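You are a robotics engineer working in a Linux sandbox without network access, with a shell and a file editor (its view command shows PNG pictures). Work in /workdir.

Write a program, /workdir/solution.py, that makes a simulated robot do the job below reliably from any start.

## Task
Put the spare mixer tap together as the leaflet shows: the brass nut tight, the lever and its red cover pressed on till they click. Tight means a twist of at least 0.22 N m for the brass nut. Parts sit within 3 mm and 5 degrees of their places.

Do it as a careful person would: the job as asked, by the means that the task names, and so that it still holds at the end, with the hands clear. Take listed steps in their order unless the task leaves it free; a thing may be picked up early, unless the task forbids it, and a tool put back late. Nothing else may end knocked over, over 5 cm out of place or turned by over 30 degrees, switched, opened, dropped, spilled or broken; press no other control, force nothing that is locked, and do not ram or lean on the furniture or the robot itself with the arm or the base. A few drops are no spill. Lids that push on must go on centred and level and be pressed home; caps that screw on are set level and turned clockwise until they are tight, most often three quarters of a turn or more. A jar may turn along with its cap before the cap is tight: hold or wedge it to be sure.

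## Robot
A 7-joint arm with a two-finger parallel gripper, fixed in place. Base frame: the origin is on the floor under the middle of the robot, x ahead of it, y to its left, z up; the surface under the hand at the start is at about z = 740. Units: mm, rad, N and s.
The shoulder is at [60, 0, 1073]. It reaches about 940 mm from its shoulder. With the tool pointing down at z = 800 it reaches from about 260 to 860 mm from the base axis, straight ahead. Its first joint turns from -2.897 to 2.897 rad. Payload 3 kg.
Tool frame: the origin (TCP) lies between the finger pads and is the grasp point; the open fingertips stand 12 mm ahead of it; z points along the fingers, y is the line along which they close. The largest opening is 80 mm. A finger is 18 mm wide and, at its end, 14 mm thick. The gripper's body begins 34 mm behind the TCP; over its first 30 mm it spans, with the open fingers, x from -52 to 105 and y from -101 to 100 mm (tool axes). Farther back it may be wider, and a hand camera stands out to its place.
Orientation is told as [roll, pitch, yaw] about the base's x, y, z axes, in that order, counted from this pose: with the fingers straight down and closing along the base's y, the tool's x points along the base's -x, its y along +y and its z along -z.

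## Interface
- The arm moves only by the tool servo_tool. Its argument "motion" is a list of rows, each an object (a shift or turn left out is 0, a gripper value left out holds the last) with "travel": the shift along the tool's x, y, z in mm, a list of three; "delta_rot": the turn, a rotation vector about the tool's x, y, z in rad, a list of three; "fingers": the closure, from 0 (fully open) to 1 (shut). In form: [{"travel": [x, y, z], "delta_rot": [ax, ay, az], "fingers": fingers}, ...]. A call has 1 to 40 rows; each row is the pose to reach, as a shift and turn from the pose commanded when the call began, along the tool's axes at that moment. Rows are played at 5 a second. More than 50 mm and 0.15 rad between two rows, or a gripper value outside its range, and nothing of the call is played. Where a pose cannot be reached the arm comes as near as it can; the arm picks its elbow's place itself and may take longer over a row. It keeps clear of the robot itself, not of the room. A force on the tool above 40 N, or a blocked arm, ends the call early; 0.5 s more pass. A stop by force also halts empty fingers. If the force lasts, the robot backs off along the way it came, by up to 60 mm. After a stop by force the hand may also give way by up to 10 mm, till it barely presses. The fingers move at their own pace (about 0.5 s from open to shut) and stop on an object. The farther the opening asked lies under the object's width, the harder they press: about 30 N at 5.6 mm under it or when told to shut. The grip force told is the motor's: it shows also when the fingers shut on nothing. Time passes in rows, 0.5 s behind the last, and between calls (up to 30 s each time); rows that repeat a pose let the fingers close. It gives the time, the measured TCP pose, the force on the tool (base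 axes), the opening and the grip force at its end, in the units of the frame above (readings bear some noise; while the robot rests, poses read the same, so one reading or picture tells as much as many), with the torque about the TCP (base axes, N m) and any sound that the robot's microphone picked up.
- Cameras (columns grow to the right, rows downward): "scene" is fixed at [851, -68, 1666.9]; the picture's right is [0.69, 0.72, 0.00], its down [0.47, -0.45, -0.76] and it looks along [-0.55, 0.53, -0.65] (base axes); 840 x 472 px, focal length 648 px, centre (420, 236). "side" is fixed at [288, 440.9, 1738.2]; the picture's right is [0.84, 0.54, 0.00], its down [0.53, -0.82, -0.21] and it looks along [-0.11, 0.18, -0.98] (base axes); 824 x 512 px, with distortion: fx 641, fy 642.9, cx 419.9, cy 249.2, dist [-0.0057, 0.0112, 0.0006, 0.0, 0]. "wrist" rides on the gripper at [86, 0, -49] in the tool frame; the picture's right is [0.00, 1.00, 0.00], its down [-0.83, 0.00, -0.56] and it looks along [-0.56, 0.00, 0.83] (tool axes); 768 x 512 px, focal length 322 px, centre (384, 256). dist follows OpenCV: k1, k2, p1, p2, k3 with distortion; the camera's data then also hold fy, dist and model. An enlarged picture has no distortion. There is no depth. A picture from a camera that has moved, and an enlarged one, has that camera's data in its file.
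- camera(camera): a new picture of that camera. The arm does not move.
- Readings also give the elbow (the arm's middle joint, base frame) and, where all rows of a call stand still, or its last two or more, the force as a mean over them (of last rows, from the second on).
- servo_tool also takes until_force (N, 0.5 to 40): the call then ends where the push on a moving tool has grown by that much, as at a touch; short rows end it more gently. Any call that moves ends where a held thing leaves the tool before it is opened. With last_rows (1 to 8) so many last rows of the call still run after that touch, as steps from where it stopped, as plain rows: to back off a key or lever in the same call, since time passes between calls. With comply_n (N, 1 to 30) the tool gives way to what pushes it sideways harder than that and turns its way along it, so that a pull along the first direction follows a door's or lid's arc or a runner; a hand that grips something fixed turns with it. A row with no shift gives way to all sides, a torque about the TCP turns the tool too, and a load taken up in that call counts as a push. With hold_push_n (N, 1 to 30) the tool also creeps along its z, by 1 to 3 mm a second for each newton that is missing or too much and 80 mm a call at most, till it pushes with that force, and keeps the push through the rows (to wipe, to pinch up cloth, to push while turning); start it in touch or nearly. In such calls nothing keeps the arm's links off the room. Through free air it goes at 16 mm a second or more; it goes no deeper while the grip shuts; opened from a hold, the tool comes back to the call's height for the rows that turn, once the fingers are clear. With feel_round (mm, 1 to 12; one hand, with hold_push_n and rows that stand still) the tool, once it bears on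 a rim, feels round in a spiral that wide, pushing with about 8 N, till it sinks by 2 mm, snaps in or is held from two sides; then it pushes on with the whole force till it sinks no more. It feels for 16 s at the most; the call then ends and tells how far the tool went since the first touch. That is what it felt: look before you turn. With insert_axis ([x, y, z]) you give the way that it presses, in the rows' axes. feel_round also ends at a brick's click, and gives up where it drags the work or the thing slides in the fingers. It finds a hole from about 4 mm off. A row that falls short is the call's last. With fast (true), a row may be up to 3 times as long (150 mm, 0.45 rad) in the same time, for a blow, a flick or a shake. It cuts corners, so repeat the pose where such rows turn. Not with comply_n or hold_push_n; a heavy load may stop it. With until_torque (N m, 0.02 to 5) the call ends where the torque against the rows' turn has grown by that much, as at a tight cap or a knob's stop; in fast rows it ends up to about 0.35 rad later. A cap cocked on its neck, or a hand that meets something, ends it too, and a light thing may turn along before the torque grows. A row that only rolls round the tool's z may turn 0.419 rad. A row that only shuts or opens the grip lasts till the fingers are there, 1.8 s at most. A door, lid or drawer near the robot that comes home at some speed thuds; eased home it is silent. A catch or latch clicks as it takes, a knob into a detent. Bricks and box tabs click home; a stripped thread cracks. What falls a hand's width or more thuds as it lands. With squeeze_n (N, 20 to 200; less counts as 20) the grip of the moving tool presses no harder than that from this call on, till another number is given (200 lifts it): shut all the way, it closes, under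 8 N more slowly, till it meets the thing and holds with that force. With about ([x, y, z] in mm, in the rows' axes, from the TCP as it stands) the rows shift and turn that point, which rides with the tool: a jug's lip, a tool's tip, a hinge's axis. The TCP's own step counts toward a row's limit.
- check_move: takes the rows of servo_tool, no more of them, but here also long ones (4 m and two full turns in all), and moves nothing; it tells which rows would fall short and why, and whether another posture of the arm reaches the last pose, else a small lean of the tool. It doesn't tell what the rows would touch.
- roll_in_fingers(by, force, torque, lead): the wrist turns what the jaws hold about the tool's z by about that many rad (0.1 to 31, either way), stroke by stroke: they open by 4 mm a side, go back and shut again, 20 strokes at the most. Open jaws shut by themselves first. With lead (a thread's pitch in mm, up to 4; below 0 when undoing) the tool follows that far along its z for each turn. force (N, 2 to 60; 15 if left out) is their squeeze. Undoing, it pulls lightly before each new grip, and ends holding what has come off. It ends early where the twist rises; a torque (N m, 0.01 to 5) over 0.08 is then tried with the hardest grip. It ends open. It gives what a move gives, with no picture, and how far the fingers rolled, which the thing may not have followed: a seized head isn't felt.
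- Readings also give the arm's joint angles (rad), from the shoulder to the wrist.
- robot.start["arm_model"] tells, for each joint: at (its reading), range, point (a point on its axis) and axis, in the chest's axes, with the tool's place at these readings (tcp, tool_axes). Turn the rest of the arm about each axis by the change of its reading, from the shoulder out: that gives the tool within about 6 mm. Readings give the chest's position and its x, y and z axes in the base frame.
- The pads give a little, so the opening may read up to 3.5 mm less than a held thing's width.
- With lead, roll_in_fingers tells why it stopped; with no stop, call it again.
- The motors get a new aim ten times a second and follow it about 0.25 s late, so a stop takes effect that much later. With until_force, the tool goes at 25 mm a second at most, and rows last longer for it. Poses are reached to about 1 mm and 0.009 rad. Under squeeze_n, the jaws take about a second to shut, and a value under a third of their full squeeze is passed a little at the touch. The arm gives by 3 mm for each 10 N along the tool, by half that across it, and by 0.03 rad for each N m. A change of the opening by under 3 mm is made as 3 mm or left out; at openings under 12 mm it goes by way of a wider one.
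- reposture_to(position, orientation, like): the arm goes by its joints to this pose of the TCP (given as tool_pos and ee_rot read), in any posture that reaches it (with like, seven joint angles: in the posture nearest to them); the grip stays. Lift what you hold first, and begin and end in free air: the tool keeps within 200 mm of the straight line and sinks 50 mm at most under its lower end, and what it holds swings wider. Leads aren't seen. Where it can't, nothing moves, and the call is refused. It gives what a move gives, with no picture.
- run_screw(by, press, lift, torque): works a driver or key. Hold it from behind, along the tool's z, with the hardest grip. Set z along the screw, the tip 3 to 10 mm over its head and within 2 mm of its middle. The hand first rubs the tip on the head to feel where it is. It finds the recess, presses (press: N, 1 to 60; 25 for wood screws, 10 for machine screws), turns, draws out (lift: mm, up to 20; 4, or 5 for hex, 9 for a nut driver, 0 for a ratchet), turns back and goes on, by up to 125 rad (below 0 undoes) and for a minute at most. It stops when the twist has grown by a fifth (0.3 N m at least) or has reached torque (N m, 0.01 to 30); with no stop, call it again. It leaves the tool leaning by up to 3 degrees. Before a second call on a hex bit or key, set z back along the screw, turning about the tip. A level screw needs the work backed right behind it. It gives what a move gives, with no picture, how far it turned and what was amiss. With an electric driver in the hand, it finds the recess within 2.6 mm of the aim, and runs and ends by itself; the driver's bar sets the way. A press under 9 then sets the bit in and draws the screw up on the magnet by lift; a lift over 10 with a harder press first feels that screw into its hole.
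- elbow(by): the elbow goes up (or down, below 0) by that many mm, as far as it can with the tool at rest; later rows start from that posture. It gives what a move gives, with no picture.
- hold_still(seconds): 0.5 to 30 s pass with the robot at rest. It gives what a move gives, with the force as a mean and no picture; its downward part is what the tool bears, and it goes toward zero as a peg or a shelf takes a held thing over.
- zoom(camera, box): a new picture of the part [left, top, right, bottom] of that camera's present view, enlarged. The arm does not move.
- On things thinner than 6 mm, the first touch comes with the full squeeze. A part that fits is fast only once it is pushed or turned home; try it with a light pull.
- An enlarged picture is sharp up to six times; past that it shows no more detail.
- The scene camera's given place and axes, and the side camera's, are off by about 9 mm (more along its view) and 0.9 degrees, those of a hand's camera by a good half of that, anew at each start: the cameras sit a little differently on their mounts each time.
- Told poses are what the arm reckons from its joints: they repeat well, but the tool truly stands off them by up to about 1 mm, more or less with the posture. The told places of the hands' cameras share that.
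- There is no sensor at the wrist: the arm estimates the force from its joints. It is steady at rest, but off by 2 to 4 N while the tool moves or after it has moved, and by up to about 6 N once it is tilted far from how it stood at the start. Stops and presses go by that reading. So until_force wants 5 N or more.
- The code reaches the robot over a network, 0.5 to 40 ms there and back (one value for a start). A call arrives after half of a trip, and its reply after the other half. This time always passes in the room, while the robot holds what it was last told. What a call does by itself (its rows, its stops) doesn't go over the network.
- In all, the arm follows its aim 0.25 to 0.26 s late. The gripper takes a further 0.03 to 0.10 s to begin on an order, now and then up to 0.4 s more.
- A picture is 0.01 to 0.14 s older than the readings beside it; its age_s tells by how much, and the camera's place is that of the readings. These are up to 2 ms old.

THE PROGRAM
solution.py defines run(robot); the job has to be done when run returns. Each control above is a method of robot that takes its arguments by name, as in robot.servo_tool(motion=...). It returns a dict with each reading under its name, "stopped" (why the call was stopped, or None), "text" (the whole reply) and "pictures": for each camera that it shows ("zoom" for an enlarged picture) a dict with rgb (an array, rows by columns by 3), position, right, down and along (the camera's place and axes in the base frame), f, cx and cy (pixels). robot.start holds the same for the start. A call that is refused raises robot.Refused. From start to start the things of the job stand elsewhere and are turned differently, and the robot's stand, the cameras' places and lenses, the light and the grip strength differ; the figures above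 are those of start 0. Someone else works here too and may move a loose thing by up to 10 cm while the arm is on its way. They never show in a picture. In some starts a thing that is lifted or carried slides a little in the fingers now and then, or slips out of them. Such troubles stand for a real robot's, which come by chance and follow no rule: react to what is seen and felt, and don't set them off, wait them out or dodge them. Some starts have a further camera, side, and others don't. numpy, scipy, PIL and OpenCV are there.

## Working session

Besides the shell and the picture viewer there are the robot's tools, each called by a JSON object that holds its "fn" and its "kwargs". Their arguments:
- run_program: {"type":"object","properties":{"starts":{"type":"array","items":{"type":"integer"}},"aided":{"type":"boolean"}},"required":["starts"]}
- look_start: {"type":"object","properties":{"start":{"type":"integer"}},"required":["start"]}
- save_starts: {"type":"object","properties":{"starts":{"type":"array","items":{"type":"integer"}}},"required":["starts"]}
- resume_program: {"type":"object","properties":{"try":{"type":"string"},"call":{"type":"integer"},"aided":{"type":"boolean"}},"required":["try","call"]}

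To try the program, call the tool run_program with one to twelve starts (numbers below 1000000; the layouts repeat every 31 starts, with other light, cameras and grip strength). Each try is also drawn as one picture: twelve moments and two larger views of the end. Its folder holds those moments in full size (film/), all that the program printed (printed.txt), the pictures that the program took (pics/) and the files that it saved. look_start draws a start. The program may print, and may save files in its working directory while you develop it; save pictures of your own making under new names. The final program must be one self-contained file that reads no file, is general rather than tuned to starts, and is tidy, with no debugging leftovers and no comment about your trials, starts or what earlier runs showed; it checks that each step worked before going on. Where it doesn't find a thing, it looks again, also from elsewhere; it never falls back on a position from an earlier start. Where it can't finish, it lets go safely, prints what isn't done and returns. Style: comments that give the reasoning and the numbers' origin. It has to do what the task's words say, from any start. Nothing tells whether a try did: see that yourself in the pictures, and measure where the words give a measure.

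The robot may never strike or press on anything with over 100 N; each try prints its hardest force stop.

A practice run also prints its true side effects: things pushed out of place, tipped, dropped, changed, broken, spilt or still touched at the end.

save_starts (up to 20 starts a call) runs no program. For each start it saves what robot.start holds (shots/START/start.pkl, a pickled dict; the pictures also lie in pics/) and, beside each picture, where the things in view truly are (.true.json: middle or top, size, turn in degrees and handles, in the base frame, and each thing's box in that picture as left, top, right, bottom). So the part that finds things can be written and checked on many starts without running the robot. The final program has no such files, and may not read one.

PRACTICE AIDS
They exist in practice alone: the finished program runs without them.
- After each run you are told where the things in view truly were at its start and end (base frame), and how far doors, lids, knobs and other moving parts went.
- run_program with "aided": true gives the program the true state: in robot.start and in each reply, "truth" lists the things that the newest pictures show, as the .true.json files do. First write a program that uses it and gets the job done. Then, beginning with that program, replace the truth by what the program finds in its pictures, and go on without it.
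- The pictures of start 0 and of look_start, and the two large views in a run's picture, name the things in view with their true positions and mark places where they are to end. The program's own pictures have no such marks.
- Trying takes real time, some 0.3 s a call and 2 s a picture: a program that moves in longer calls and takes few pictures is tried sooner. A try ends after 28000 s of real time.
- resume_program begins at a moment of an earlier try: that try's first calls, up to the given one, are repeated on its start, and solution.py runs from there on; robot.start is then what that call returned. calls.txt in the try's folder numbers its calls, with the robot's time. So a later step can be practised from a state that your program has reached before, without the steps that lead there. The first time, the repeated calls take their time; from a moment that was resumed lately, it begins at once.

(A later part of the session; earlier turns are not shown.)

```bash
cd /workdir && cat src/c_vision.py src/d_find0.py src/e_arm.py
```

```text
# ---------------------------------------------------------------------------------------------- pictures

# The hand camera's place in the tool frame as the task gives it: columns are right, down and along.
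MOUNT = Pose(turn(Y * -0.598) @ np.array([[0, -1, 0], [1, 0, 0], [0, 0, 1]]), (86, 0, -49))


def log_colours(rgb, blur):
    """Brightness, warmth (red over blue) and greenness. Light and colour cast only add constants to these."""
    c = np.log(cv2.GaussianBlur(rgb.astype(np.float32), (0, 0), blur) + 8)
    return np.dstack([c[..., :2].mean(2), c[..., 0] - c[..., 2], c[..., 1] - (c[..., 0] + c[..., 2]) / 2])


def bench_colour(pictures):
    """The colour of the bench's light wood in one camera's pictures."""
    c = np.vstack([log_colours(p['rgb'], 1.0)[::4, ::4].reshape(-1, 3) for p in pictures])
    wood = (c[:, 0] > 4.2) & (abs(c[:, 1] - 0.8) < 0.4) & (abs(c[:, 2] - 0.07) < 0.1)
    return np.median(c[wood] if wood.mean() > 0.03 else c, 0)


def stuff_map(colours, stuff):
    """How much each pixel looks like the material, from 0 to 1. Colours are counted from the bench's.

    Measured (warmth, greenness): grey (-0.5, -0.04), brass (0.8 and more, 0.35), red (0.6, -0.55),
    blue (-1.5, -0.1), teal (-0.9, 0.4). Dark wood has the bench's hue and is 0.7 to 0.9 darker.
    """
    light, warm, green = np.moveaxis(colours, -1, 0)
    if stuff in ('chrome', 'white', 'black'):
        grey = ramp(warm, -0.17, -0.33) * ramp(warm, -1.05, -0.85) * ramp(abs(green + 0.04), 0.22, 0.14)
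        return grey * {'chrome': ramp(light, -1.3, -0.8), 'white': ramp(light, -0.25, 0.15),
                       'black': ramp(light, -0.35, -0.7)}[stuff]
    if stuff == 'brass':
        return ramp(green, 0.09, 0.18) * ramp(warm, 0.05, 0.3)
    if stuff == 'red':
        return ramp(green, -0.18, -0.32) * ramp(warm, -0.2, 0.05)
    if stuff == 'blue':
        return ramp(warm, -0.85, -1.1) * ramp(green, 0.15, 0.03)
    if stuff == 'teal':
        return ramp(green, 0.1, 0.2) * ramp(warm, -0.3, -0.5)
    wood = ramp(warm, -0.35, -0.2) * ramp(warm, 0.7, 0.5) * ramp(abs(green + 0.02), 0.18, 0.1)
    dark = np.maximum(ramp(light, -0.4, -0.65), ramp(green, -0.02, -0.045) * ramp(light, -0.05, -0.25))
    return wood * (dark if stuff == 'dark' else 1 - dark)


class View:
    """A picture and its camera. The hand camera's picture comes with the tool's pose and the camera's `mount`."""

    def __init__(self, picture, bench, mount=None, opening=80.0):
        self.rgb = picture['rgb']
        self.focal = picture['f']
        self.centre = np.array([picture['cx'], picture['cy']]) - 0.5
        self.colours = (log_colours(self.rgb, 0.8) - bench).astype(np.float32)
        self.maps = {}
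        self.fingers, self.opening = [], opening
        if mount is None:
            self.camera = Pose(np.c_[picture['right'], picture['down'], picture['along']], picture['position'])
        else:
            self.tool = picture['tool']
            self.camera = self.tool @ mount
            self.fingers = finger_blocks(opening)

    def project(self, points):
        q = self.camera.inv()(points)
        return self.centre + self.focal * q[..., :2] / np.maximum(q[..., 2:], 1e-3)

    def open_pixels(self):
        """1 where the picture shows the room, 0 where a finger is in the way."""
        if 'open' not in self.maps:
            mask = np.ones(self.rgb.shape[:2], np.float32)
            for block in self.fingers:
                corners = block.frame((block.half + 0.5) * list(itertools.product((-1, 1), repeat=3)))
                outline = cv2.convexHull(self.project(self.tool(corners)).astype(np.int32))
                cv2.fillConvexPoly(mask, outline, 0)
            self.maps['open'] = mask
        return self.maps['open']

    def read(self, image, points):
        """The image's values where the points fall, 0 outside of it."""
        pixels = np.clip(self.project(points), -9, 9999).astype(np.float32).reshape(-1, 2)
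        count = len(pixels)
        pixels = np.resize(pixels, (count // 1024 + 1, 1024, 2))     # remap takes no very long rows
        values = cv2.remap(image, pixels, None, cv2.INTER_LINEAR).reshape((-1,) + image.shape[2:])
        return values[:count].reshape(points.shape[:-1] + image.shape[2:])

    def likeness_map(self, stuff):
        if stuff not in self.maps:
            self.maps[stuff] = stuff_map(self.colours, stuff).astype(np.float32)
        return self.maps[stuff]

    def likeness(self, stuff, points):
        return self.read(self.likeness_map(stuff), points)

    def shows(self, points):
        """Which points fall inside the picture with no finger in front of them."""
        pixels = self.project(points)
        seen = ((pixels > 3) & (pixels < np.array(self.rgb.shape[1::-1]) - 4)).all(-1)
        if self.fingers:
            near, eye = self.tool.inv()(points), self.tool.inv()(self.camera.t)
            path = eye + unit(near - eye)[:, None] * np.arange(60.0, 130.0, 2.0)[:, None]
            before = np.arange(60.0, 130.0, 2.0) < np.linalg.norm(near - eye, axis=1)[:, None] - 1
            seen &= ~(np.any([b.holds(path) for b in self.fingers], 0) & before).any(1)
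        return seen


def shared_likeness(views, stuff, points):
    """The likeness at points in space, as a mean over the views that show them."""
    shown = [v.read(v.open_pixels(), points) for v in views]
    total = sum(v.likeness(stuff, points) * s for v, s in zip(views, shown))
    return total / np.maximum(sum(shown), min(len(views), 1.5))


# ------------------------------------------------------------------------------------------ edge fitting

TRIALS = norm.ppf(qmc.Halton(6, seed=0).random(3000) * 0.998 + 0.001)


class Clues:
    """The edges that one view shows near a model's edges.

    For each model point, `across` is the direction that crosses its edge in the picture, and `strength`
    tells how sharp a step in colour lies at each of the `offsets` (mm) along that direction.
    """

    def __init__(self, view, points, along, reach):
        self.view, self.points = view, points
        self.across = unit(np.cross(points - view.camera.t, along))
        self.offsets = np.linspace(-reach, reach, 81)
        pixel = np.linalg.norm(points.mean(0) - view.camera.t) / view.focal if len(points) else 1.0
        self.pixel = pixel
        if not len(points):
            self.strength = np.zeros((0, 81))
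            return
        line = points[:, None] + self.across[:, None] * self.offsets[:, None]
        # Three parallel scans, so that grain and edges that run another way count for little.
        scans = [view.read(view.colours, line + (along * k * max(pixel, 0.35))[:, None]) for k in (-2, 0, 2)]
        colours = np.mean(scans, 0) * [1.0, 1.5, 2.0]               # shadows change brightness but not hue
        step = self.offsets[1] - self.offsets[0]
        blur = max(0.8 * step, 0.7 * pixel, 0.1)
        slope = np.linalg.norm(gaussian_filter1d(colours, blur / step, axis=1, order=1, mode='nearest'), axis=2)
        jump = slope * 2.5 * np.hypot(blur, pixel) / step
        inside = view.read(np.ones(view.rgb.shape[:2], np.float32), line) > 0.99
        self.strength = jump * (maximum_filter(~inside, (1, 9)) == 0)

    def peaks(self, count=4):
        """Offsets and weights of the sharpest steps at each point."""
        s = self.strength
        before, at, after = s[:, :-2], s[:, 1:-1], s[:, 2:]
        height = np.where((at > before) & (at >= after), at, 0)
        where = self.offsets[1:-1] + (self.offsets[1] - self.offsets[0]) * np.clip(
            0.5 * (after - before) / np.maximum(2 * at - before - after, 1e-6), -0.5, 0.5)
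        best = np.argsort(-height, 1)[:, :count]
        height = np.take_along_axis(height, best, 1)
        return np.take_along_axis(where, best, 1), height ** 2 / (height ** 2 + 0.2 ** 2)

    def by_thing(self, origin):
        """How a twist of the thing about `origin` moves each point across its edge."""
        return np.c_[self.across, np.cross(self.points - origin, self.across)]

    def by_camera(self):
        """The same for a twist of the camera in its own axes."""
        R = self.view.camera.R
        return -self.by_thing(self.view.camera.t) @ np.kron(np.eye(2), R)

    def matched(self, within):
        where, weight = self.peaks()
        return (weight * (abs(where) < max(within, 1.2 * self.pixel))).max(1, initial=0)


def gather(view, shape, pose, reach, others=()):
    """Clues for a shape at a pose. `others` are (shape, pose) of things that may stand before it."""
    points, along = shape.edges(pose.inv()(view.camera.t), Z @ pose.R, np.clip(shape.size.max() / 40, 0.8, 2.5))
    points, along = pose(points), along @ pose.R.T
    seen = view.shows(points)
    for other, place in others:
        seen &= ~other.hides(place.inv()(points), place.inv()(view.camera.t))
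    return Clues(view, points[seen], along[seen], reach)


def best_twist(effect, clues, spread, offset, reach):
    """The change of the unknowns that lays the most model points on edges.

    `effect` tells how each unknown moves each point, `spread` is each unknown's expected size and `offset`
    how far it has moved already. Many trial changes are scored; the best are polished by least squares.
    """
    where, weight = (np.vstack(v) for v in zip(*[c.peaks() for c in clues]))
    if len(where) < 12:
        return np.zeros(len(spread))
    effect, offset = effect * spread, offset / spread
    grid = np.linspace(-reach, reach, 61)
    table = (weight[..., None] * np.exp(-0.5 * ((where[..., None] - grid) / (reach / 7)) ** 2)).max(1)
    table[:, [0, -1]] = 0
    # Trials spread as the unknowns do, but no wider than the scans reach.
    shaping = np.linalg.inv(np.linalg.cholesky(np.eye(len(spread)) + effect.T @ effect / len(effect) / (0.3 * reach) ** 2))
    trials = np.zeros((len(TRIALS), len(spread)))
    trials[1:, :6] = TRIALS[1:] * np.linspace(0.3, 1.2, len(TRIALS) - 1)[:, None]
    trials = trials @ shaping
    some = np.arange(0, len(effect), max(1, len(effect) // 300))
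    cells = np.clip(np.rint((trials @ effect[some].T / reach + 1) * 30).astype(int), 0, 60)
    trials = trials[np.r_[0, np.argsort(-table[some, cells].sum(1))[:10]]]
    pixel = max(c.pixel for c in clues)
    stiffness = 1 / len(effect) ** 0.5       # points along one edge share their errors
    for width in np.maximum(reach * np.array([0.25, 0.2, 0.15, 0.12, 0.1, 0.08, 0.06]), max(0.7 * pixel, 0.12)):
        miss = where - (trials @ effect.T)[..., None]
        pull = weight * np.exp(-0.5 * (miss / width) ** 2)
        score = pull.max(2).sum(1) * stiffness - 0.1 * ((trials + offset) ** 2).sum(1)
        pull = pull / (pull.sum(2, keepdims=True) + 0.3) * stiffness / width ** 2
        normal = np.einsum('tn,ni,nj->tij', pull.sum(2), effect, effect, optimize=True) + np.eye(len(spread))
        trials = trials + np.linalg.solve(normal, ((pull * miss).sum(2) @ effect - trials - offset)[..., None])[..., 0]
    return trials[np.argmax(score)] * spread


def fit(views, shape, pose, spread, axes=np.eye(3), reach=8.0, others=()):
    """Lays a shape's edges on the views' edges. Gives the pose and the share of the edges that was found.

    `spread` is how far the given pose may be off: three shifts and three turns along `axes`. With several
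    views each may be off sideways by 0.002 rad, as the arm's own error differs from posture to posture.
    """
    to_world = np.kron(np.eye(2), axes)
    loose = 2 * len(views) if len(views) > 1 else 0
    spread = np.r_[np.maximum(spread, [0.01] * 3 + [1e-4] * 3), [0.002] * loose]
    offset = np.zeros(len(spread))
    cameras = [v.camera for v in views]
    floor = max(1.0, 4 * max(np.linalg.norm(pose.t - v.camera.t) / v.focal for v in views))
    for reach in np.maximum(reach * np.array([1, 0.7, 0.4, 0.2, 0.1]), floor):
        clues = [gather(v, shape, pose, reach, others) for v in views]
        effect = [np.c_[c.by_thing(pose.t) @ to_world, np.zeros((len(c.points), loose))] for c in clues]
        for k in range(loose // 2):
            effect[k][:, 6 + 2 * k:8 + 2 * k] = clues[k].by_camera()[:, 3:5]
        change = best_twist(np.vstack(effect), clues, spread, offset, reach)
        offset += change
        pose = pose.twisted(to_world @ change[:6])
        for k in range(loose // 2):
            views[k].camera = cameras[k] @ Pose(turn(np.r_[offset[6 + 2 * k:8 + 2 * k], 0]))
    found = np.concatenate([gather(v, shape, pose, floor, others).matched(0.45) for v in views])
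    for view, camera in zip(views, cameras):
        view.camera = camera
    return pose, float(found.sum() / max(len(found), 30))


def colour_match(views, shape, pose, others=()):
    """The share of the shape's surface that has the right colour in the views; None if too little shows."""
    likes = []
    for view in views:
        eye = pose.inv()(view.camera.t)
        to_eye = unit(eye - shape.points)
        facing = (shape.normals * to_eye).sum(1)
        mirrored_up = (2 * facing[:, None] * shape.normals - to_eye) @ (Z @ pose.R)
        # Chrome looks grey only where it mirrors the room, not the bench.
        index = np.flatnonzero((facing > 0.25) & ((shape.stuff != 'chrome') | (mirrored_up > 0.15)))
        index = index[::max(1, len(index) // 250)]
        points = pose(shape.points[index])
        seen = view.shows(points) & ~shape.hides(shape.points[index], eye)
        for other, place in others:
            seen &= ~other.hides(place.inv()(points), place.inv()(view.camera.t))
        if seen.sum() >= max(6, 0.25 * len(index)):
            likes.append(np.concatenate([view.likeness(s, points[seen & (shape.stuff[index] == s)])
                                         for s in set(shape.stuff[index][seen])]).mean())
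    return float(np.mean(likes)) if likes else None


def plain_match(edges, colours):
    """Whether a fit from close by is a true one.

    A part that is there matches 0.65 to 0.9 of its edges, or about 0.5 where it is dark or mirrors its
    surroundings; then its colour has to agree. The rims of other parts match up to 0.56.
    """
    return edges > 0.63 or (edges > 0.4 and (colours or 0) > 0.55)


def calibrate(views, finger_view, body):
    """Finds the camera's true place on the gripper together with the tap body's pose.

    The fingers pin the camera down where parts will be held; the body, seen from all sides, fixes its tilt.
    The task puts the camera's error at some 5 mm (more along its view) and 0.009 rad.
    """
    points, along = finger_edges(finger_view.opening).edges(None, None, 0.4)
    points, along = finger_view.tool(points), along @ finger_view.tool.R.T
    spread = np.array([6, 6, 9, 0.008, 0.008, 0.008, 10, 10, 1.5, 0.1])

    def refine(offset, reaches, with_body):
        for reach in reaches:
            mount, pose = MOUNT @ Pose(turn(offset[3:6]), offset[:3]), body.twisted(np.r_[offset[6:9], 0, 0, offset[9]])
            for view in views + [finger_view]:
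                view.camera = view.tool @ mount
            clues = [Clues(finger_view, points, along, reach)] + [gather(v, BODY, pose, reach) for v in with_body]
            effect = [np.c_[c.by_camera(), c.by_thing(pose.t)[:, [0, 1, 2, 5]] * (k > 0)] for k, c in enumerate(clues)]
            offset = offset + best_twist(np.vstack(effect), clues, spread, offset, reach)
        found = [c.matched(0.5).mean() for c in clues]
        return min(found[0], np.mean(found)), offset, mount, pose

    starts = [np.r_[shift, np.zeros(7)] for shift in itertools.product((-11, -4, 4, 11), (-11, -4, 4, 11), (-11, 0, 11))]
    offset = max((refine(s, (8, 5, 3, 1.5, 1.2), []) for s in starts), key=lambda r: r[0])[1]
    refine(offset, [1.2], [])
    body = fit(views, BODY, body, [8, 8, 1, 0, 0, 0.1], reach=14)[0]
    quality, _, mount, body = refine(offset, (2, 1.5, 1.2, 1.2, 1.2), views)
    return mount, body, quality

def post_candidates(views, centre, radius):
    """Places where a tall brass tube stands on a dark plate, the likeliest first."""
    ticks = np.arange(-radius, radius + 1, 6.0)
    floor = np.stack(np.meshgrid(centre[0] + ticks, centre[1] + ticks, [TABLE], indexing='ij'), -1)[:, :, 0]

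    def mean(stuff, offsets):
        return np.mean([shared_likeness(views, stuff, floor + o) for o in offsets], 0)

    tube = mean('brass', [h * Z + o for h in (20, 45, 70, 95, 110) for o in ring(3) * 10])
    score = tube * (0.5 + mean('dark', ring(12) * 38 + PLATE_TOP * Z)) - mean('brass', ring(12) * 60 + 60 * Z)
    score[np.linalg.norm(floor[..., :2], axis=-1) > 900] = 0          # beyond the arm: the leaflet's drawings
    peaks = (score == maximum_filter(score, 15)) & (score > 0.35)
    return list(floor[peaks][np.argsort(-score[peaks])])


def plate_yaw(views, post):
    """How the plate is turned, by its dark corners and its two metal tabs. Its y points away from the robot."""
    yaws = bearing(post) + np.linspace(-np.pi, 0, 61)
    corners = list(itertools.product((-43, 43), (-43, 43), [PLATE_TOP]))
    tabs = list(itertools.product((-66, -58, 58, 66), (-7, 7), [2]))
    score = sum(shared_likeness(views, stuff, np.stack([standing(post, y)(points) for y in yaws])).mean(1)
                for stuff, points in (('dark', corners), ('chrome', tabs)))
    return yaws[np.argmax(gaussian_filter1d(score, 1.5))]


# --------------------------------------------------------------------------------------------------- arm

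SHOULDER = np.array([60.0, 0.0, 1073.0])
MAST = np.array([-164.0, 170.0, 0.0])       # the camera mast on the robot's own stand, measured with the hand camera
LEFTMOST = 2.06                             # the bearing at which the forearm comes up against the mast


def bearing(place):
    return heading(place - SHOULDER)


def swing_of(pose):
    """The hand's turn against the arm's plane. Joint 7 allows -2.08 to 3.65 rad of it."""
    upright = turn_onto(pose.axis, -Z) @ pose.R
    return wrap(heading(-upright[:, 0]) - bearing(pose.t) - 0.785) + 0.785


def hand_pose(place, swing=0.0, lean=(0, 0, 0)):
    return Pose(turn(lean) @ fingers_down(bearing(place) + swing), place)


def wrist_of(pose):
    """The wrist joint's place, the way that the arm points and the tool's lean that way.

    By the arm model the wrist lies 207 behind the TCP and 88 off the tool's axis.
    """
    flange = pose.t - 207 * pose.axis
    out = level(bearing(flange))
    lean = np.arctan2(pose.axis @ out, -pose.axis[2])
    return flange - 88 * (np.cos(lean) * out + np.sin(lean) * Z), out, lean


def reachable(pose):
    """Whether the arm takes this pose with its elbow up.

    Its two links are 326.6 and 392.8 long, so it is straight at 719. Joint 6 lets the tool point 0.58 rad above
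    the forearm.
    """
    wrist, out, lean = wrist_of(pose)
    wrist = wrist - SHOULDER
    span = np.linalg.norm(wrist)
    if not 270 < span < 708 or abs(pose.axis @ np.cross(Z, out)) > span / 1100 or heading(out) > LEFTMOST:
        return False
    forearm_dip = np.arccos((span ** 2 + 392.8 ** 2 - 326.6 ** 2) / (2 * span * 392.8)) - np.arcsin(wrist[2] / span)
    return forearm_dip + 0.21 + lean - np.pi / 2 < 0.45 and -1.8 < swing_of(pose) < 3.35


def poses_between(start, goal, stride, spin):
    """Rows from one pose to another that speed up and slow down gently and keep joint 7 within its range.

    Long ways bend round the robot.
    """
    leans = [turn_of(turn_onto(-Z, p.axis)) for p in (start, goal)]
    yaw, arc = bearing(start.t) + swing_of(start), wrap(bearing(goal.t) - bearing(start.t))
    yaw_change = arc + swing_of(goal) - swing_of(start)
    arc *= np.linalg.norm(goal.t - start.t) > 150
    first, last = start.t - SHOULDER, turn(Z * -arc) @ (goal.t - SHOULDER)
    length = np.hypot(np.linalg.norm(last - first), arc * max(np.linalg.norm(p[:2]) for p in (first, last)))
    rows = max(length / stride, (abs(yaw_change) + np.linalg.norm(leans[1] - leans[0])) / spin)
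    speeds = np.ones(int(np.ceil(rows + 1e-6)))
    if rows > 2:
        speeds = np.r_[0.4, speeds[1:], 0.6, 0.25]
    return [Pose(turn(leans[0] + s * (leans[1] - leans[0])) @ fingers_down(yaw + s * yaw_change),
                 SHOULDER + turn(Z * s * arc) @ (first + s * (last - first))) for s in np.cumsum(speeds) / speeds.sum()]


class Arm:
    """The robot's calls, in terms of poses in the base frame."""

    def __init__(self, robot):
        self.robot = robot
        self.mount = MOUNT
        self.bench = None
        self.clicked = False
        self.note(robot.start)

    def note(self, reply):
        self.reply = reply
        self.tool = Pose(Rotation.from_euler('xyz', reply['ee_rot']).as_matrix() @ fingers_down(0), reply['tool_pos'])
        self.opening = reply['gripper_width']
        self.force = np.array(reply['wrist_force'])
        self.stopped = reply['stopped']
        self.clicked |= any(word in str(reply.get('heard')) for word in ('click', 'snap'))

    def play(self, poses, opening=None, **options):
        """Moves through the poses. True if nothing stopped the move."""
        grip = {} if opening is None else {'fingers': float(np.clip(1 - opening / 80, 0, 1))}
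        while poses:
            steps = [self.tool.inv() @ p for p in poses[:40]]
            count = next((k for k, s in enumerate(steps) if np.linalg.norm(turn_of(s.R)) > 2.9), len(steps))
            rows = [dict(travel=s.t.tolist(), delta_rot=turn_of(s.R).tolist(), **grip) for s in steps[:count]]
            self.note(self.robot.servo_tool(motion=rows, **options))
            if self.stopped or np.linalg.norm(poses[count - 1].t - self.tool.t) > 12:
                return False
            poses = poses[count:]
        return True

    def go(self, *goals, stride=42.0, spin=0.125, **options):
        poses = [self.tool]
        for goal in goals:
            poses += poses_between(poses[-1], goal, stride, spin)
        done = self.play(poses[1:] + poses[-1:], **options)
        print('      miss', self.tool.t - goal.t, turn_of(self.tool.R @ goal.R.T) * 1000)  #DBG
        return done

    def shift(self, by, **options):
        return self.go(self.tool.shifted(np.array(by, float)), **options)

    def settle(self, goal, within=0.4, **options):
        """A move ends up to a millimetre off; a few small moves take that out."""
        for _ in range(4):
            if np.linalg.norm(goal.t - self.tool.t) < within and angle_between(goal.axis, self.tool.axis) < 0.008:
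                return
            if not self.go(goal, stride=10, **options):
                return

    def raise_elbow(self, always=False):
        """The elbow drifts sideways from move to move, till the arm would meet itself. This sets it upright."""
        flange = self.tool.t - 207 * self.tool.axis
        if always or abs((self.reply['elbow'] - SHOULDER) @ level(bearing(flange) + np.pi / 2)) > 50:
            self.note(self.robot.elbow(by=400))

    def leave_mast(self):
        """A forearm that is behind the mast can't swing past it. The hand goes round it on the shoulder's side.

        The hand is 107 wide from its axis and the mast 22; a height of 1210 clears the shoulder.
        """
        elbow = np.array(self.reply['elbow'])
        if bearing(self.tool.t) > 1.5 and np.cross(level(heading(self.tool.t - elbow)), MAST - elbow)[2] < 70:
            self.go(hand_pose(MAST - X * 165 + Z * 1180))
            self.play([Pose(self.tool.R, MAST + level(angle) * 165 + Z * 1210) for angle in np.arange(3.2, 6.3, 0.2)])
            self.go(hand_pose(SHOULDER * X + level(1.2) * 450 + Z * 1120))

    def unwind(self):
        """Turns joint 7 back to the middle of its range."""
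        by = self.reply['joint angles'][6] + 0.785
        angles = np.linspace(0, by, int(abs(by) / 0.13) + 2)[1:]
        self.play([Pose(turn(Z * angle) @ self.tool.R, self.tool.t) for angle in np.r_[angles, by]])

    def wind(self, steps):
        """Turns the hand clockwise in steps of 0.055 rad. Gives the torque against it after each, in N m."""
        start, torques = self.tool, []
        for step in range(1, steps + 1):
            self.play([Pose(turn(Z * -0.055 * step) @ start.R, start.t)])
            torques.append(self.reply['wrist_torque'][2])
        return torques

    def grip(self, opening, rows=3, **options):
        self.play([self.tool] * rows, opening, **options)

    def picture(self, box):
        """The box (left, top, right, bottom) of the hand camera's view, enlarged."""
        reply = self.robot.zoom(camera='wrist', box=[int(round(b)) for b in box])
        return dict(reply['pictures']['zoom'], tool=self.tool)

    def look(self, box):
        return View(self.picture(box), self.bench, self.mount, self.opening)

    def look_at(self, points, margin):
        """An enlarged view that holds the points with a margin in mm round them."""
        lens = self.robot.start['pictures']['wrist']
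        size = np.array(lens['rgb'].shape[1::-1])
        q = (self.tool @ self.mount).inv()(points).reshape(-1, 3)
        depth = np.maximum(q[:, 2:], 30)
        low = np.clip(size / 2 + lens['f'] * ((q[:, :2] - margin) / depth).min(0), 0, size)
        high = np.clip(size / 2 + lens['f'] * ((q[:, :2] + margin) / depth).max(0), 0, size)
        half = size / 2 * np.clip(((high - low) / size).max(), 1 / 6, 1)       # sharp up to six times
        middle = np.clip((low + high) / 2, half, size - half)
        return self.look(np.r_[middle - half, middle + half])
```

```bash
cd /workdir && cat src/f_find.py
```

```text
# ----------------------------------------------------------------------------------------- finding things

VERBOSE = False  #DBG
def some(items, count):
    return items[np.linspace(0, len(items) - 1, count).astype(int)]


def disc(width):
    return cv2.getStructuringElement(cv2.MORPH_ELLIPSE, (int(width) | 1,) * 2)


def apart(shape, one, other):
    """How far two poses of a shape lie apart, in mm. A turn about its own axis counts only if it shows."""
    points = np.array([shape.middle, (0, 0, 0)])
    return float(np.linalg.norm(one(points) - other(points), axis=1).max())


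def marks(shape, rest, count=48):
    """Points where the shape at rest shows its colour (weight over 0), and points just beside it."""
    points, rise = rest(shape.points), shape.normals @ rest.R[2]
    on_top = (rise > 0.7) & ~shape.hides(shape.points, rest.inv()(Z * 5000))
    own = np.flatnonzero(np.where(shape.stuff == 'chrome', on_top, rise > -0.5))    # chrome sides mirror the bench
    beside = (points[own][:, None] + ring(8) * 11).reshape(-1, 3)
    clear = some(np.flatnonzero(cKDTree(points[:, :2]).query(beside[:, :2])[0] > 6), count)
    stuffs = shape.stuff[np.r_[some(own, count), own[clear // 8]]]
    # In a slanted view a tall thing's sides cover some of the points beside it, so these count for less.
    against = 1.0 if 'chrome' in stuffs else min(1.0, 25 / np.ptp(points[:, 2]))
    return np.vstack([points[some(own, count)], beside[clear]]), stuffs, np.repeat([1, -against], count) / count


class Chart:
    """The views laid over a grid round the tap, layer by layer. A thing's colour gathers where it truly is."""
    STEP = 3.0
    CORNER, CELLS = np.array([-720.0, -450.0, 0.0]), (480, 290, 42)     # in the tap's axes

    def __init__(self, views, tap):
        self.views, self.frame = views, tap.at_height(TABLE) @ Pose(t=self.CORNER)
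        self.floor = self.frame(np.moveaxis(np.indices(self.CELLS[:2] + (1,)), 0, -1)[:, :, 0] * self.STEP)
        self.unexplained = [v.open_pixels().copy() for v in views]
        self.stacks = {}

    def to_pixel(self, view, layer):
        """The homography from one layer of the grid to a view."""
        grid = view.camera.inv() @ self.frame
        lens = np.array([[view.focal, 0, view.centre[0]], [0, view.focal, view.centre[1]], [0, 0, 1]])
        return lens @ np.c_[grid.R[:, 1], grid.R[:, 0], grid.t / self.STEP + grid.R[:, 2] * layer]

    def laid(self, images, layer):
        """The sum of one image for each view, as they fall on a layer."""
        return sum(cv2.warpPerspective(image, self.to_pixel(view, layer), self.CELLS[1::-1],
                                       flags=cv2.INTER_LINEAR | cv2.WARP_INVERSE_MAP)
                   for view, image in zip(self.views, images))

    def layers(self, stuff, layers):
        """For each cell, the likeness to a material as a mean over the views that show the cell."""
        images = [np.dstack([v.likeness_map(stuff) * u, u]) for v, u in zip(self.views, self.unexplained)]
        sums = (self.laid(images, layer) for layer in layers)
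        return np.dstack([s[..., 0] / np.maximum(s[..., 1], 1.4) for s in sums])       # one view alone counts less

    def stack(self, stuff):
        if stuff not in self.stacks:
            self.stacks[stuff] = self.layers(stuff, range(self.CELLS[2]))
        return self.stacks[stuff]

    def explain(self, shape, pose):
        """Takes a known thing's pixels out, so that they aren't taken for another thing."""
        stuffs = {'chrome' if s == 'white' else s for s in shape.stuff} - {'dark'}
        for view, unexplained in zip(self.views, self.unexplained):
            outline = np.zeros_like(unexplained)
            radius = int(4 * view.focal / np.linalg.norm(pose.t - view.camera.t)) + 1
            for pixel in np.clip(view.project(pose(shape.points)), -99, 9999).astype(int):
                cv2.circle(outline, pixel.tolist(), radius, 1, -1)
            unexplained[(outline > 0) & (sum(view.likeness_map(s) for s in stuffs) > 0.2)] = 0
        self.stacks = {}

    def blank(self, cells):
        """Takes out the pixels that fall on these cells of the floor."""
        for view, unexplained in zip(self.views, self.unexplained):
            mask = cv2.warpPerspective(cells.astype(np.uint8), self.to_pixel(view, 0), unexplained.shape[::-1])
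            unexplained[mask > 0] = 0

    def candidates(self, shape, rests, yaws, count):
        """The poses at which the shape's colours fit best. `rests` holds (pose at rest, mask of allowed cells)."""
        strides = np.array([self.CELLS[1] * self.CELLS[2], self.CELLS[2], 1])
        found = []
        for rest, allowed in rests:
            points, stuffs, weights = marks(shape, rest)
            lead = np.argmin(np.linalg.norm(points - np.median(points[weights > 0], 0), axis=1) + 99 * (weights < 0))
            layer = round(points[lead, 2] / self.STEP)
            seeds = np.argwhere((self.stack(stuffs[lead])[:, :, layer] > 0.3) & allowed)
            for yaw in yaws if len(seeds) else []:
                steps = np.rint((points - points[lead]) @ turn(Z * yaw).T / self.STEP).astype(int) @ strides
                cells = (seeds @ strides[:2] + layer)[:, None] + steps
                score = sum(self.stack(s).take(cells[:, stuffs == s], mode='clip') @ weights[stuffs == s]
                            for s in set(stuffs))
                for _ in range(count):
                    best = np.argmax(score)
                    spot = standing(np.r_[seeds[best] * self.STEP, 0], yaw) @ Pose(t=-points[lead] * [1, 1, 0])
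                    found.append((score[best], self.frame @ spot @ rest))
                    score[np.linalg.norm(seeds - seeds[best], axis=1) * self.STEP < 15] = -1
        kept = []
        for score, pose in sorted(found, key=lambda f: -f[0]):
            if len(kept) < count and score > 0.2 and all(apart(shape, pose, k) > 14 for _, k in kept):
                kept.append((score, pose))
        return kept

    def best(self, shape, rests, yaws, spread, others=(), least=0.45):
        """The candidate whose edges and colours both fit best, as (quality, pose); None if none fits.

        Things that are there match 0.53 to 0.9 of their edges, chance matches up to 0.43.
        """
        found = []
        for score, pose in self.candidates(shape, rests, yaws, 8):
            if found and max(f[0] for f in found) > 0.7 + score / 2:
                break
            views = [v for v in self.views if v.shows(pose(some(shape.points, 60))).mean() > 0.5]
            views = sorted(views, key=lambda v: np.linalg.norm(v.camera.t - pose.t))[:4]
            if views:
                pose, edges = fit(views, shape, pose, spread, turn(Z * pose.yaw), 3 + 1.2 * spread[0], others)
                if VERBOSE: print('   cand', round(score, 2), pose.t, round(pose.tilt, 2), round(edges, 2), colour_match(views, shape, pose, others), len(views))  #DBG
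                if edges > least and (colour_match(views, shape, pose, others) or 0) > 0.5:
                    found.append((edges + score / 2, pose))
        return max(found, key=lambda f: f[0], default=None)


class Part:
    """One part of the kit. `pose` is None while its place isn't known."""

    def __init__(self, name):
        self.name, self.shape, self.recipe = name, SHAPES[name], RECIPES[name]
        self.pose, self.fitted = None, False
        self.failed = []        # tool poses from which the fingers didn't get it
        self.round = name not in ('spout', 'lever')
        self.lost = False       # once it has gone missing, it may lie any way up
        foot = self.shape.points[self.shape.points[:, 2] < 0.5]
        self.topples = np.arctan2(foot[:, 1].max(), self.shape.middle[2])       # the tilt past which it falls over

    def top(self, pose):
        """Its direction that points up when it stands. The spout tips from its hub on to its nozzle."""
        return pose.R @ turn(Y * 0.26 * (self.name == 'spout')) @ Z

    def tipped(self, pose):
        return angle_between(self.top(pose), Z)

    def settled(self, pose):
        """Where it ends up when it is let go in a pose that is nearly upright."""
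        R = turn_onto(self.top(pose), Z) @ pose.R
        return Pose(R, (*pose.t[:2], TABLE - (self.shape.points @ R[2]).min()))

    def rests(self, upset):
        """The ways it may rest, as (axes, height of what it rests on): as set out or, if `upset`, after a fall."""
        if self.name == 'spout' and not upset:
            # It tips more or less where one end is on the board. On its side, the nozzle lies 0.1 rad lower.
            ways = [(turn(Y * -pitch), 0) for pitch in (0.19, 0.26)]
            ways += [(turn(Y * -pitch), BOARD_TOP) for pitch in (0, 0.26, 0.35)]
            return ways + [(turn(Y * -0.1) @ turn(X * roll), 0) for roll in (np.pi / 2, -np.pi / 2)]
        if self.name == 'spout':
            return [(turn(Y * -pitch) @ turn(X * roll), height) for roll in (1.57, -1.57, 0.5, -0.5, 3.14)
                    for pitch, height in ((-0.1, 0), (0.15, BOARD_TOP), (0.3, RAIL_TOP))]
        if self.shape.size[2] < 6:
            tilts = [turn(0.3 * way) for way in ring(8)] if upset else [np.eye(3)]
            return [(R, height) for R in tilts for height in ((0,) if upset else (0, BOARD_TOP, RAIL_TOP))]
        rolls = (np.pi, np.pi / 2, -np.pi / 2)[:2 if self.round else 3] if upset else (0,)
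        return [(turn(X * roll), height) for roll in rolls for height in (0, BOARD_TOP)]


class Bench:
    """What stands where."""
    # Things that are hard to mistake come first; each one found is no longer mistaken for a later one.
    SEARCH_ORDER = ('slip ring', 'base seal', 'dome cover', 'cartridge', 'spout', 'lever', 'plinth ring')

    def __init__(self, tap):
        self.tap = tap
        self.parts = [Part(name) for name in LEAFLET]
        self.fixed, self.leaflets, self.clutter = [(BODY, tap)], np.zeros((0, 3)), np.zeros((0, 3))

    def missing(self):
        return [p.name for p in self.parts if p.pose is None]

    def on_tap(self, part):
        return part.pose is not None and np.linalg.norm((part.pose.t - self.tap.t)[:2]) < 25

    def things(self, without=()):
        return self.fixed + [(p.shape, p.pose) for p in self.parts if p.pose is not None and p not in without]

    def survey(self, views):
        """Finds the loose parts afresh, but for those that were examined from close by. Gives the parts sought."""
        chart = Chart(views, self.tap)
        loose = [p for p in self.parts if p.pose is None or not (p.lost or self.on_tap(p))]
        for part in loose:
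            part.pose = None
        self.fixed = [(BODY, self.tap)]
        wood = chart.layers('bench', [0]) + chart.layers('dark', [0])
        on_bench = (cv2.blur(wood, (41, 41)) > 0.4) & (np.linalg.norm(chart.floor[..., :2], axis=-1) < 960)
        free = on_bench & ~self.find_leaflets(chart)
        # No part covers a disc of 75, so a grey patch that does is furniture beyond the bench's edge.
        grey, unseen = chart.layers('chrome', [0])[..., 0] > 0.4, chart.laid(chart.unexplained, 0) < 0.5
        slabs = cv2.morphologyEx((grey | unseen).astype(np.uint8), cv2.MORPH_OPEN, disc(75 / chart.STEP)) * grey
        chart.blank(cv2.dilate(slabs, disc(7)))
        for shape, pose in self.things():
            chart.explain(shape, pose)
        for shape, yaws, spread in ((BOARD, np.arange(-0.8, 0.8, 0.05), [5, 5, 0, 0, 0, 0.05]),
                                    (POT, [0], [8, 8, 0, 0, 0, 0])):
            found = chart.best(shape, [(Pose(), free)], yaws, spread, least=0.3)    # nothing else has their looks
            if found:
                self.fixed.append((shape, found[1]))
        self.fixed += [(KNOB, pose) for score, pose in chart.candidates(KNOB, [(Pose(), free)], [0], 3) if score > 0.62]
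        support = Relief(np.vstack([pose(shape.points) for shape, pose in self.fixed])).under(chart.floor, 16) - TABLE
        order = sorted(loose, key=lambda p: ((self.SEARCH_ORDER + (p.name,)).index(p.name), p.lost))
        for upset, part in itertools.product((False, True), order):
            if part.pose is None:
                self.find_part(chart, part, upset, free, support)
        # Whatever else isn't bare bench, or wasn't seen, counts as 30 high: the tallest of the other kit's flat parts.
        strange = cv2.morphologyEx((chart.layers('bench', [0]) < 0.25).astype(np.uint8), cv2.MORPH_OPEN, np.ones((4, 4)))
        cells = chart.floor[strange > 0]
        known = cKDTree(np.vstack([pose(shape.points)[:, :2] for shape, pose in self.things()]))
        self.clutter = cells[np.isinf(known.query(cells[:, :2], distance_upper_bound=35)[0])] + Z * 30
        return loose

    def find_leaflets(self, chart):
        """Notes the leaflets as obstacles; gives the cells that they cover. They are 265 high and lean 0.44 rad."""
        grey = chart.layers('chrome', [0])[..., 0] > 0.4
        seen = chart.laid(chart.unexplained, 0) > 0.5
        # Behind a leaflet's foot there is no bare bench, and the foot is longer than the lever.
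        shown, bare = (np.cumsum(c[:, ::-1], 1)[:, ::-1] for c in (seen, chart.layers('bench', [0])[..., 0] > 0.5))
        paper = (grey & (bare < 0.2 * shown)) | ~seen
        paper = cv2.morphologyEx(paper.astype(np.uint8), cv2.MORPH_OPEN, np.ones((47, 3)))
        paper = cv2.morphologyEx(cv2.dilate(paper, np.ones((1, 7))) * grey, cv2.MORPH_OPEN, np.ones((13, 3)))
        paper = np.maximum.accumulate((paper > 0) & (self.tap.inv()(chart.floor)[..., 1] > 0), 1)
        chart.blank(cv2.dilate(paper.astype(np.uint8), disc(5)))
        # Seen from aside, a leaflet's top covers bench beyond its ends. There the border of the paper runs steeply.
        first = np.where(paper.any(1), paper.argmax(1), -1)
        even = maximum_filter(first, 7) + maximum_filter(-first, 7) <= 2
        columns = np.flatnonzero(maximum_filter(even & (first >= 0), 7))
        feet = chart.floor[columns, first[columns]]
        feet = feet[self.tap.inv()(feet)[:, 1] < 310]
        upward = Z + np.tan(0.44) * self.tap.R[:, 1]
        self.leaflets = (feet[:, None] + np.outer(np.arange(0, 270, 4.0), upward)).reshape(-1, 3)
        return paper

    def find_part(self, chart, part, upset, free, support):
        rests = []
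        for R, height in part.rests(upset):
            hub = part.shape.points[part.shape.points[:, 0] > -30]
            rest = Pose(R, Z * (height - (hub @ R[2]).min()))
            rests.append((rest, free & (support > height - 3) if part.name != 'spout' else free))
        turnable = not part.round or (upset and part.shape.size[2] > 6)
        yaws = np.arange(72) * np.pi / 36 if turnable else [0]
        if part.name == 'spout' or upset:
            spread = [5, 5, 4, 0.15, 0.12, 0.08]
        else:
            spread = [3, 3, 1.5, 0.01, 0.01, 0.06 * turnable]
        found = chart.best(part.shape, rests, yaws, spread, self.things()[:1])
        if not found and upset:         # it may lean on something; a closer look will tell
            found = next(iter(chart.candidates(part.shape, rests, yaws, 1)), None)
            part.lost = True
        print('FOUND', part.name, upset, found and (round(found[0], 2), found[1].t, round(found[1].tilt, 2)))  #DBG
        if found:
            part.pose = found[1]
            chart.explain(part.shape, part.pose)
            self.rest(part)

    def tell_way_up(self, part, rough, views):
        """From afar the ways that a part may lie look alike. This tries them all on enlarged views."""
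        middle, others, found = rough(part.shape.middle), self.things([part]), []
        floor = Relief(np.vstack([pose(shape.points) for shape, pose in self.fixed])).under(middle, 6)
        floor = floor if floor < TABLE + RAIL_TOP + 1 else TABLE
        guesses = [rough]
        for R in [R for upset in (False, True) for R, height in part.rests(upset) if height == 0]:
            rolls = part.round and abs(R[2, 2]) < 0.5
            for yaw in np.arange(16) * np.pi / 8 if rolls else [rough.yaw]:
                axes = turn(Z * yaw) @ R
                lowest = (part.shape.points[part.shape.points[:, 0] > -30] @ axes[2]).min()
                guesses.append(Pose(axes, (*(middle - axes @ part.shape.middle)[:2], floor - lowest)))
        for guess in guesses:
            pose, edges = fit(views, part.shape, guess, [4, 4, 2.5, 0.13, 0.13, 0.15], np.eye(3), 10, others)
            colours = colour_match(views, part.shape, pose, others)
            if plain_match(edges, colours):
                sunk = TABLE - pose(part.shape.points)[:, 2].min()      # the wrong way up, it fits a step too low
                found.append((edges - 0.04 * max(0.0, sunk - 0.5), pose))
            if VERBOSE: print('   way', round(guess.tilt, 2), pose.t, round(pose.tilt, 2), round(edges, 2), colours)  #DBG
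        print('WAYS', part.name, [(round(e, 2), round(p.tilt, 2), p(part.shape.middle).round().tolist()) for e, p in sorted(found, key=lambda f: -f[0])[:5]])  #DBG
        part.pose = max(found, key=lambda f: f[0])[1] if found else None
        if found:
            self.rest(part)

    def rest(self, part):
        """Sets an upright part exactly on what is under it: pictures tell the height worse than the bench does."""
        if part.pose.tilt < 0.06 and not self.on_tap(part):
            foot = part.pose(part.shape.points[part.shape.points[:, 2] < 0.5])
            under = Relief(np.vstack([pose(shape.points) for shape, pose in self.fixed])).under(foot, 4)
            drop = part.pose.t[2] - np.percentile(under, 85)
            if abs(drop) < 9:
                part.pose = standing(part.pose.t - Z * drop, part.pose.yaw)

    def relief(self, without=(), more=()):
        """The obstacles, without some parts and with some more (shape, pose)."""
        clutter = self.clutter
        for part in without:
            if part.pose is not None:
                clutter = clutter[cKDTree(part.pose(part.shape.points)).query(clutter, distance_upper_bound=45)[0] > 45]
        points = np.vstack([pose(shape.points) for shape, pose in self.things(without) + list(more)])
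        return Relief(np.vstack([points, self.leaflets, clutter]))


class Relief:
    """The height of all that stands on the bench. What clears it can also be lifted straight up."""
    CELL, HALF = 2.0, 620

    def __init__(self, points):
        heights = np.full((2 * self.HALF, 2 * self.HALF), TABLE, np.float32)
        np.maximum.at(heights, self.cells(points), points[:, 2])
        self.maps = {0: cv2.morphologyEx(heights, cv2.MORPH_CLOSE, np.ones((3, 3)))}       # fills in between points

    def cells(self, points):
        cells = np.clip(np.rint(points[..., :2] / self.CELL).astype(int) + self.HALF, 0, 2 * self.HALF - 1)
        return cells[..., 0], cells[..., 1]

    def under(self, points, margin):
        """The greatest height within a margin round each point."""
        if margin not in self.maps:
            self.maps[margin] = cv2.dilate(self.maps[0], disc(2 * margin / self.CELL))
        return self.maps[margin][self.cells(points)]

    def gap(self, points, margin):
        return (points[..., 2] - self.under(points, margin)).min(-1)

    def room(self, points):
        """How far each point lies from the nearest thing, seen from above."""
        if 'room' not in self.maps:
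            bare = (self.maps[0] < TABLE + 3).astype(np.uint8)
            self.maps['room'] = cv2.distanceTransform(bare, cv2.DIST_L2, 5) * self.CELL
        return self.maps['room'][self.cells(points)]
```

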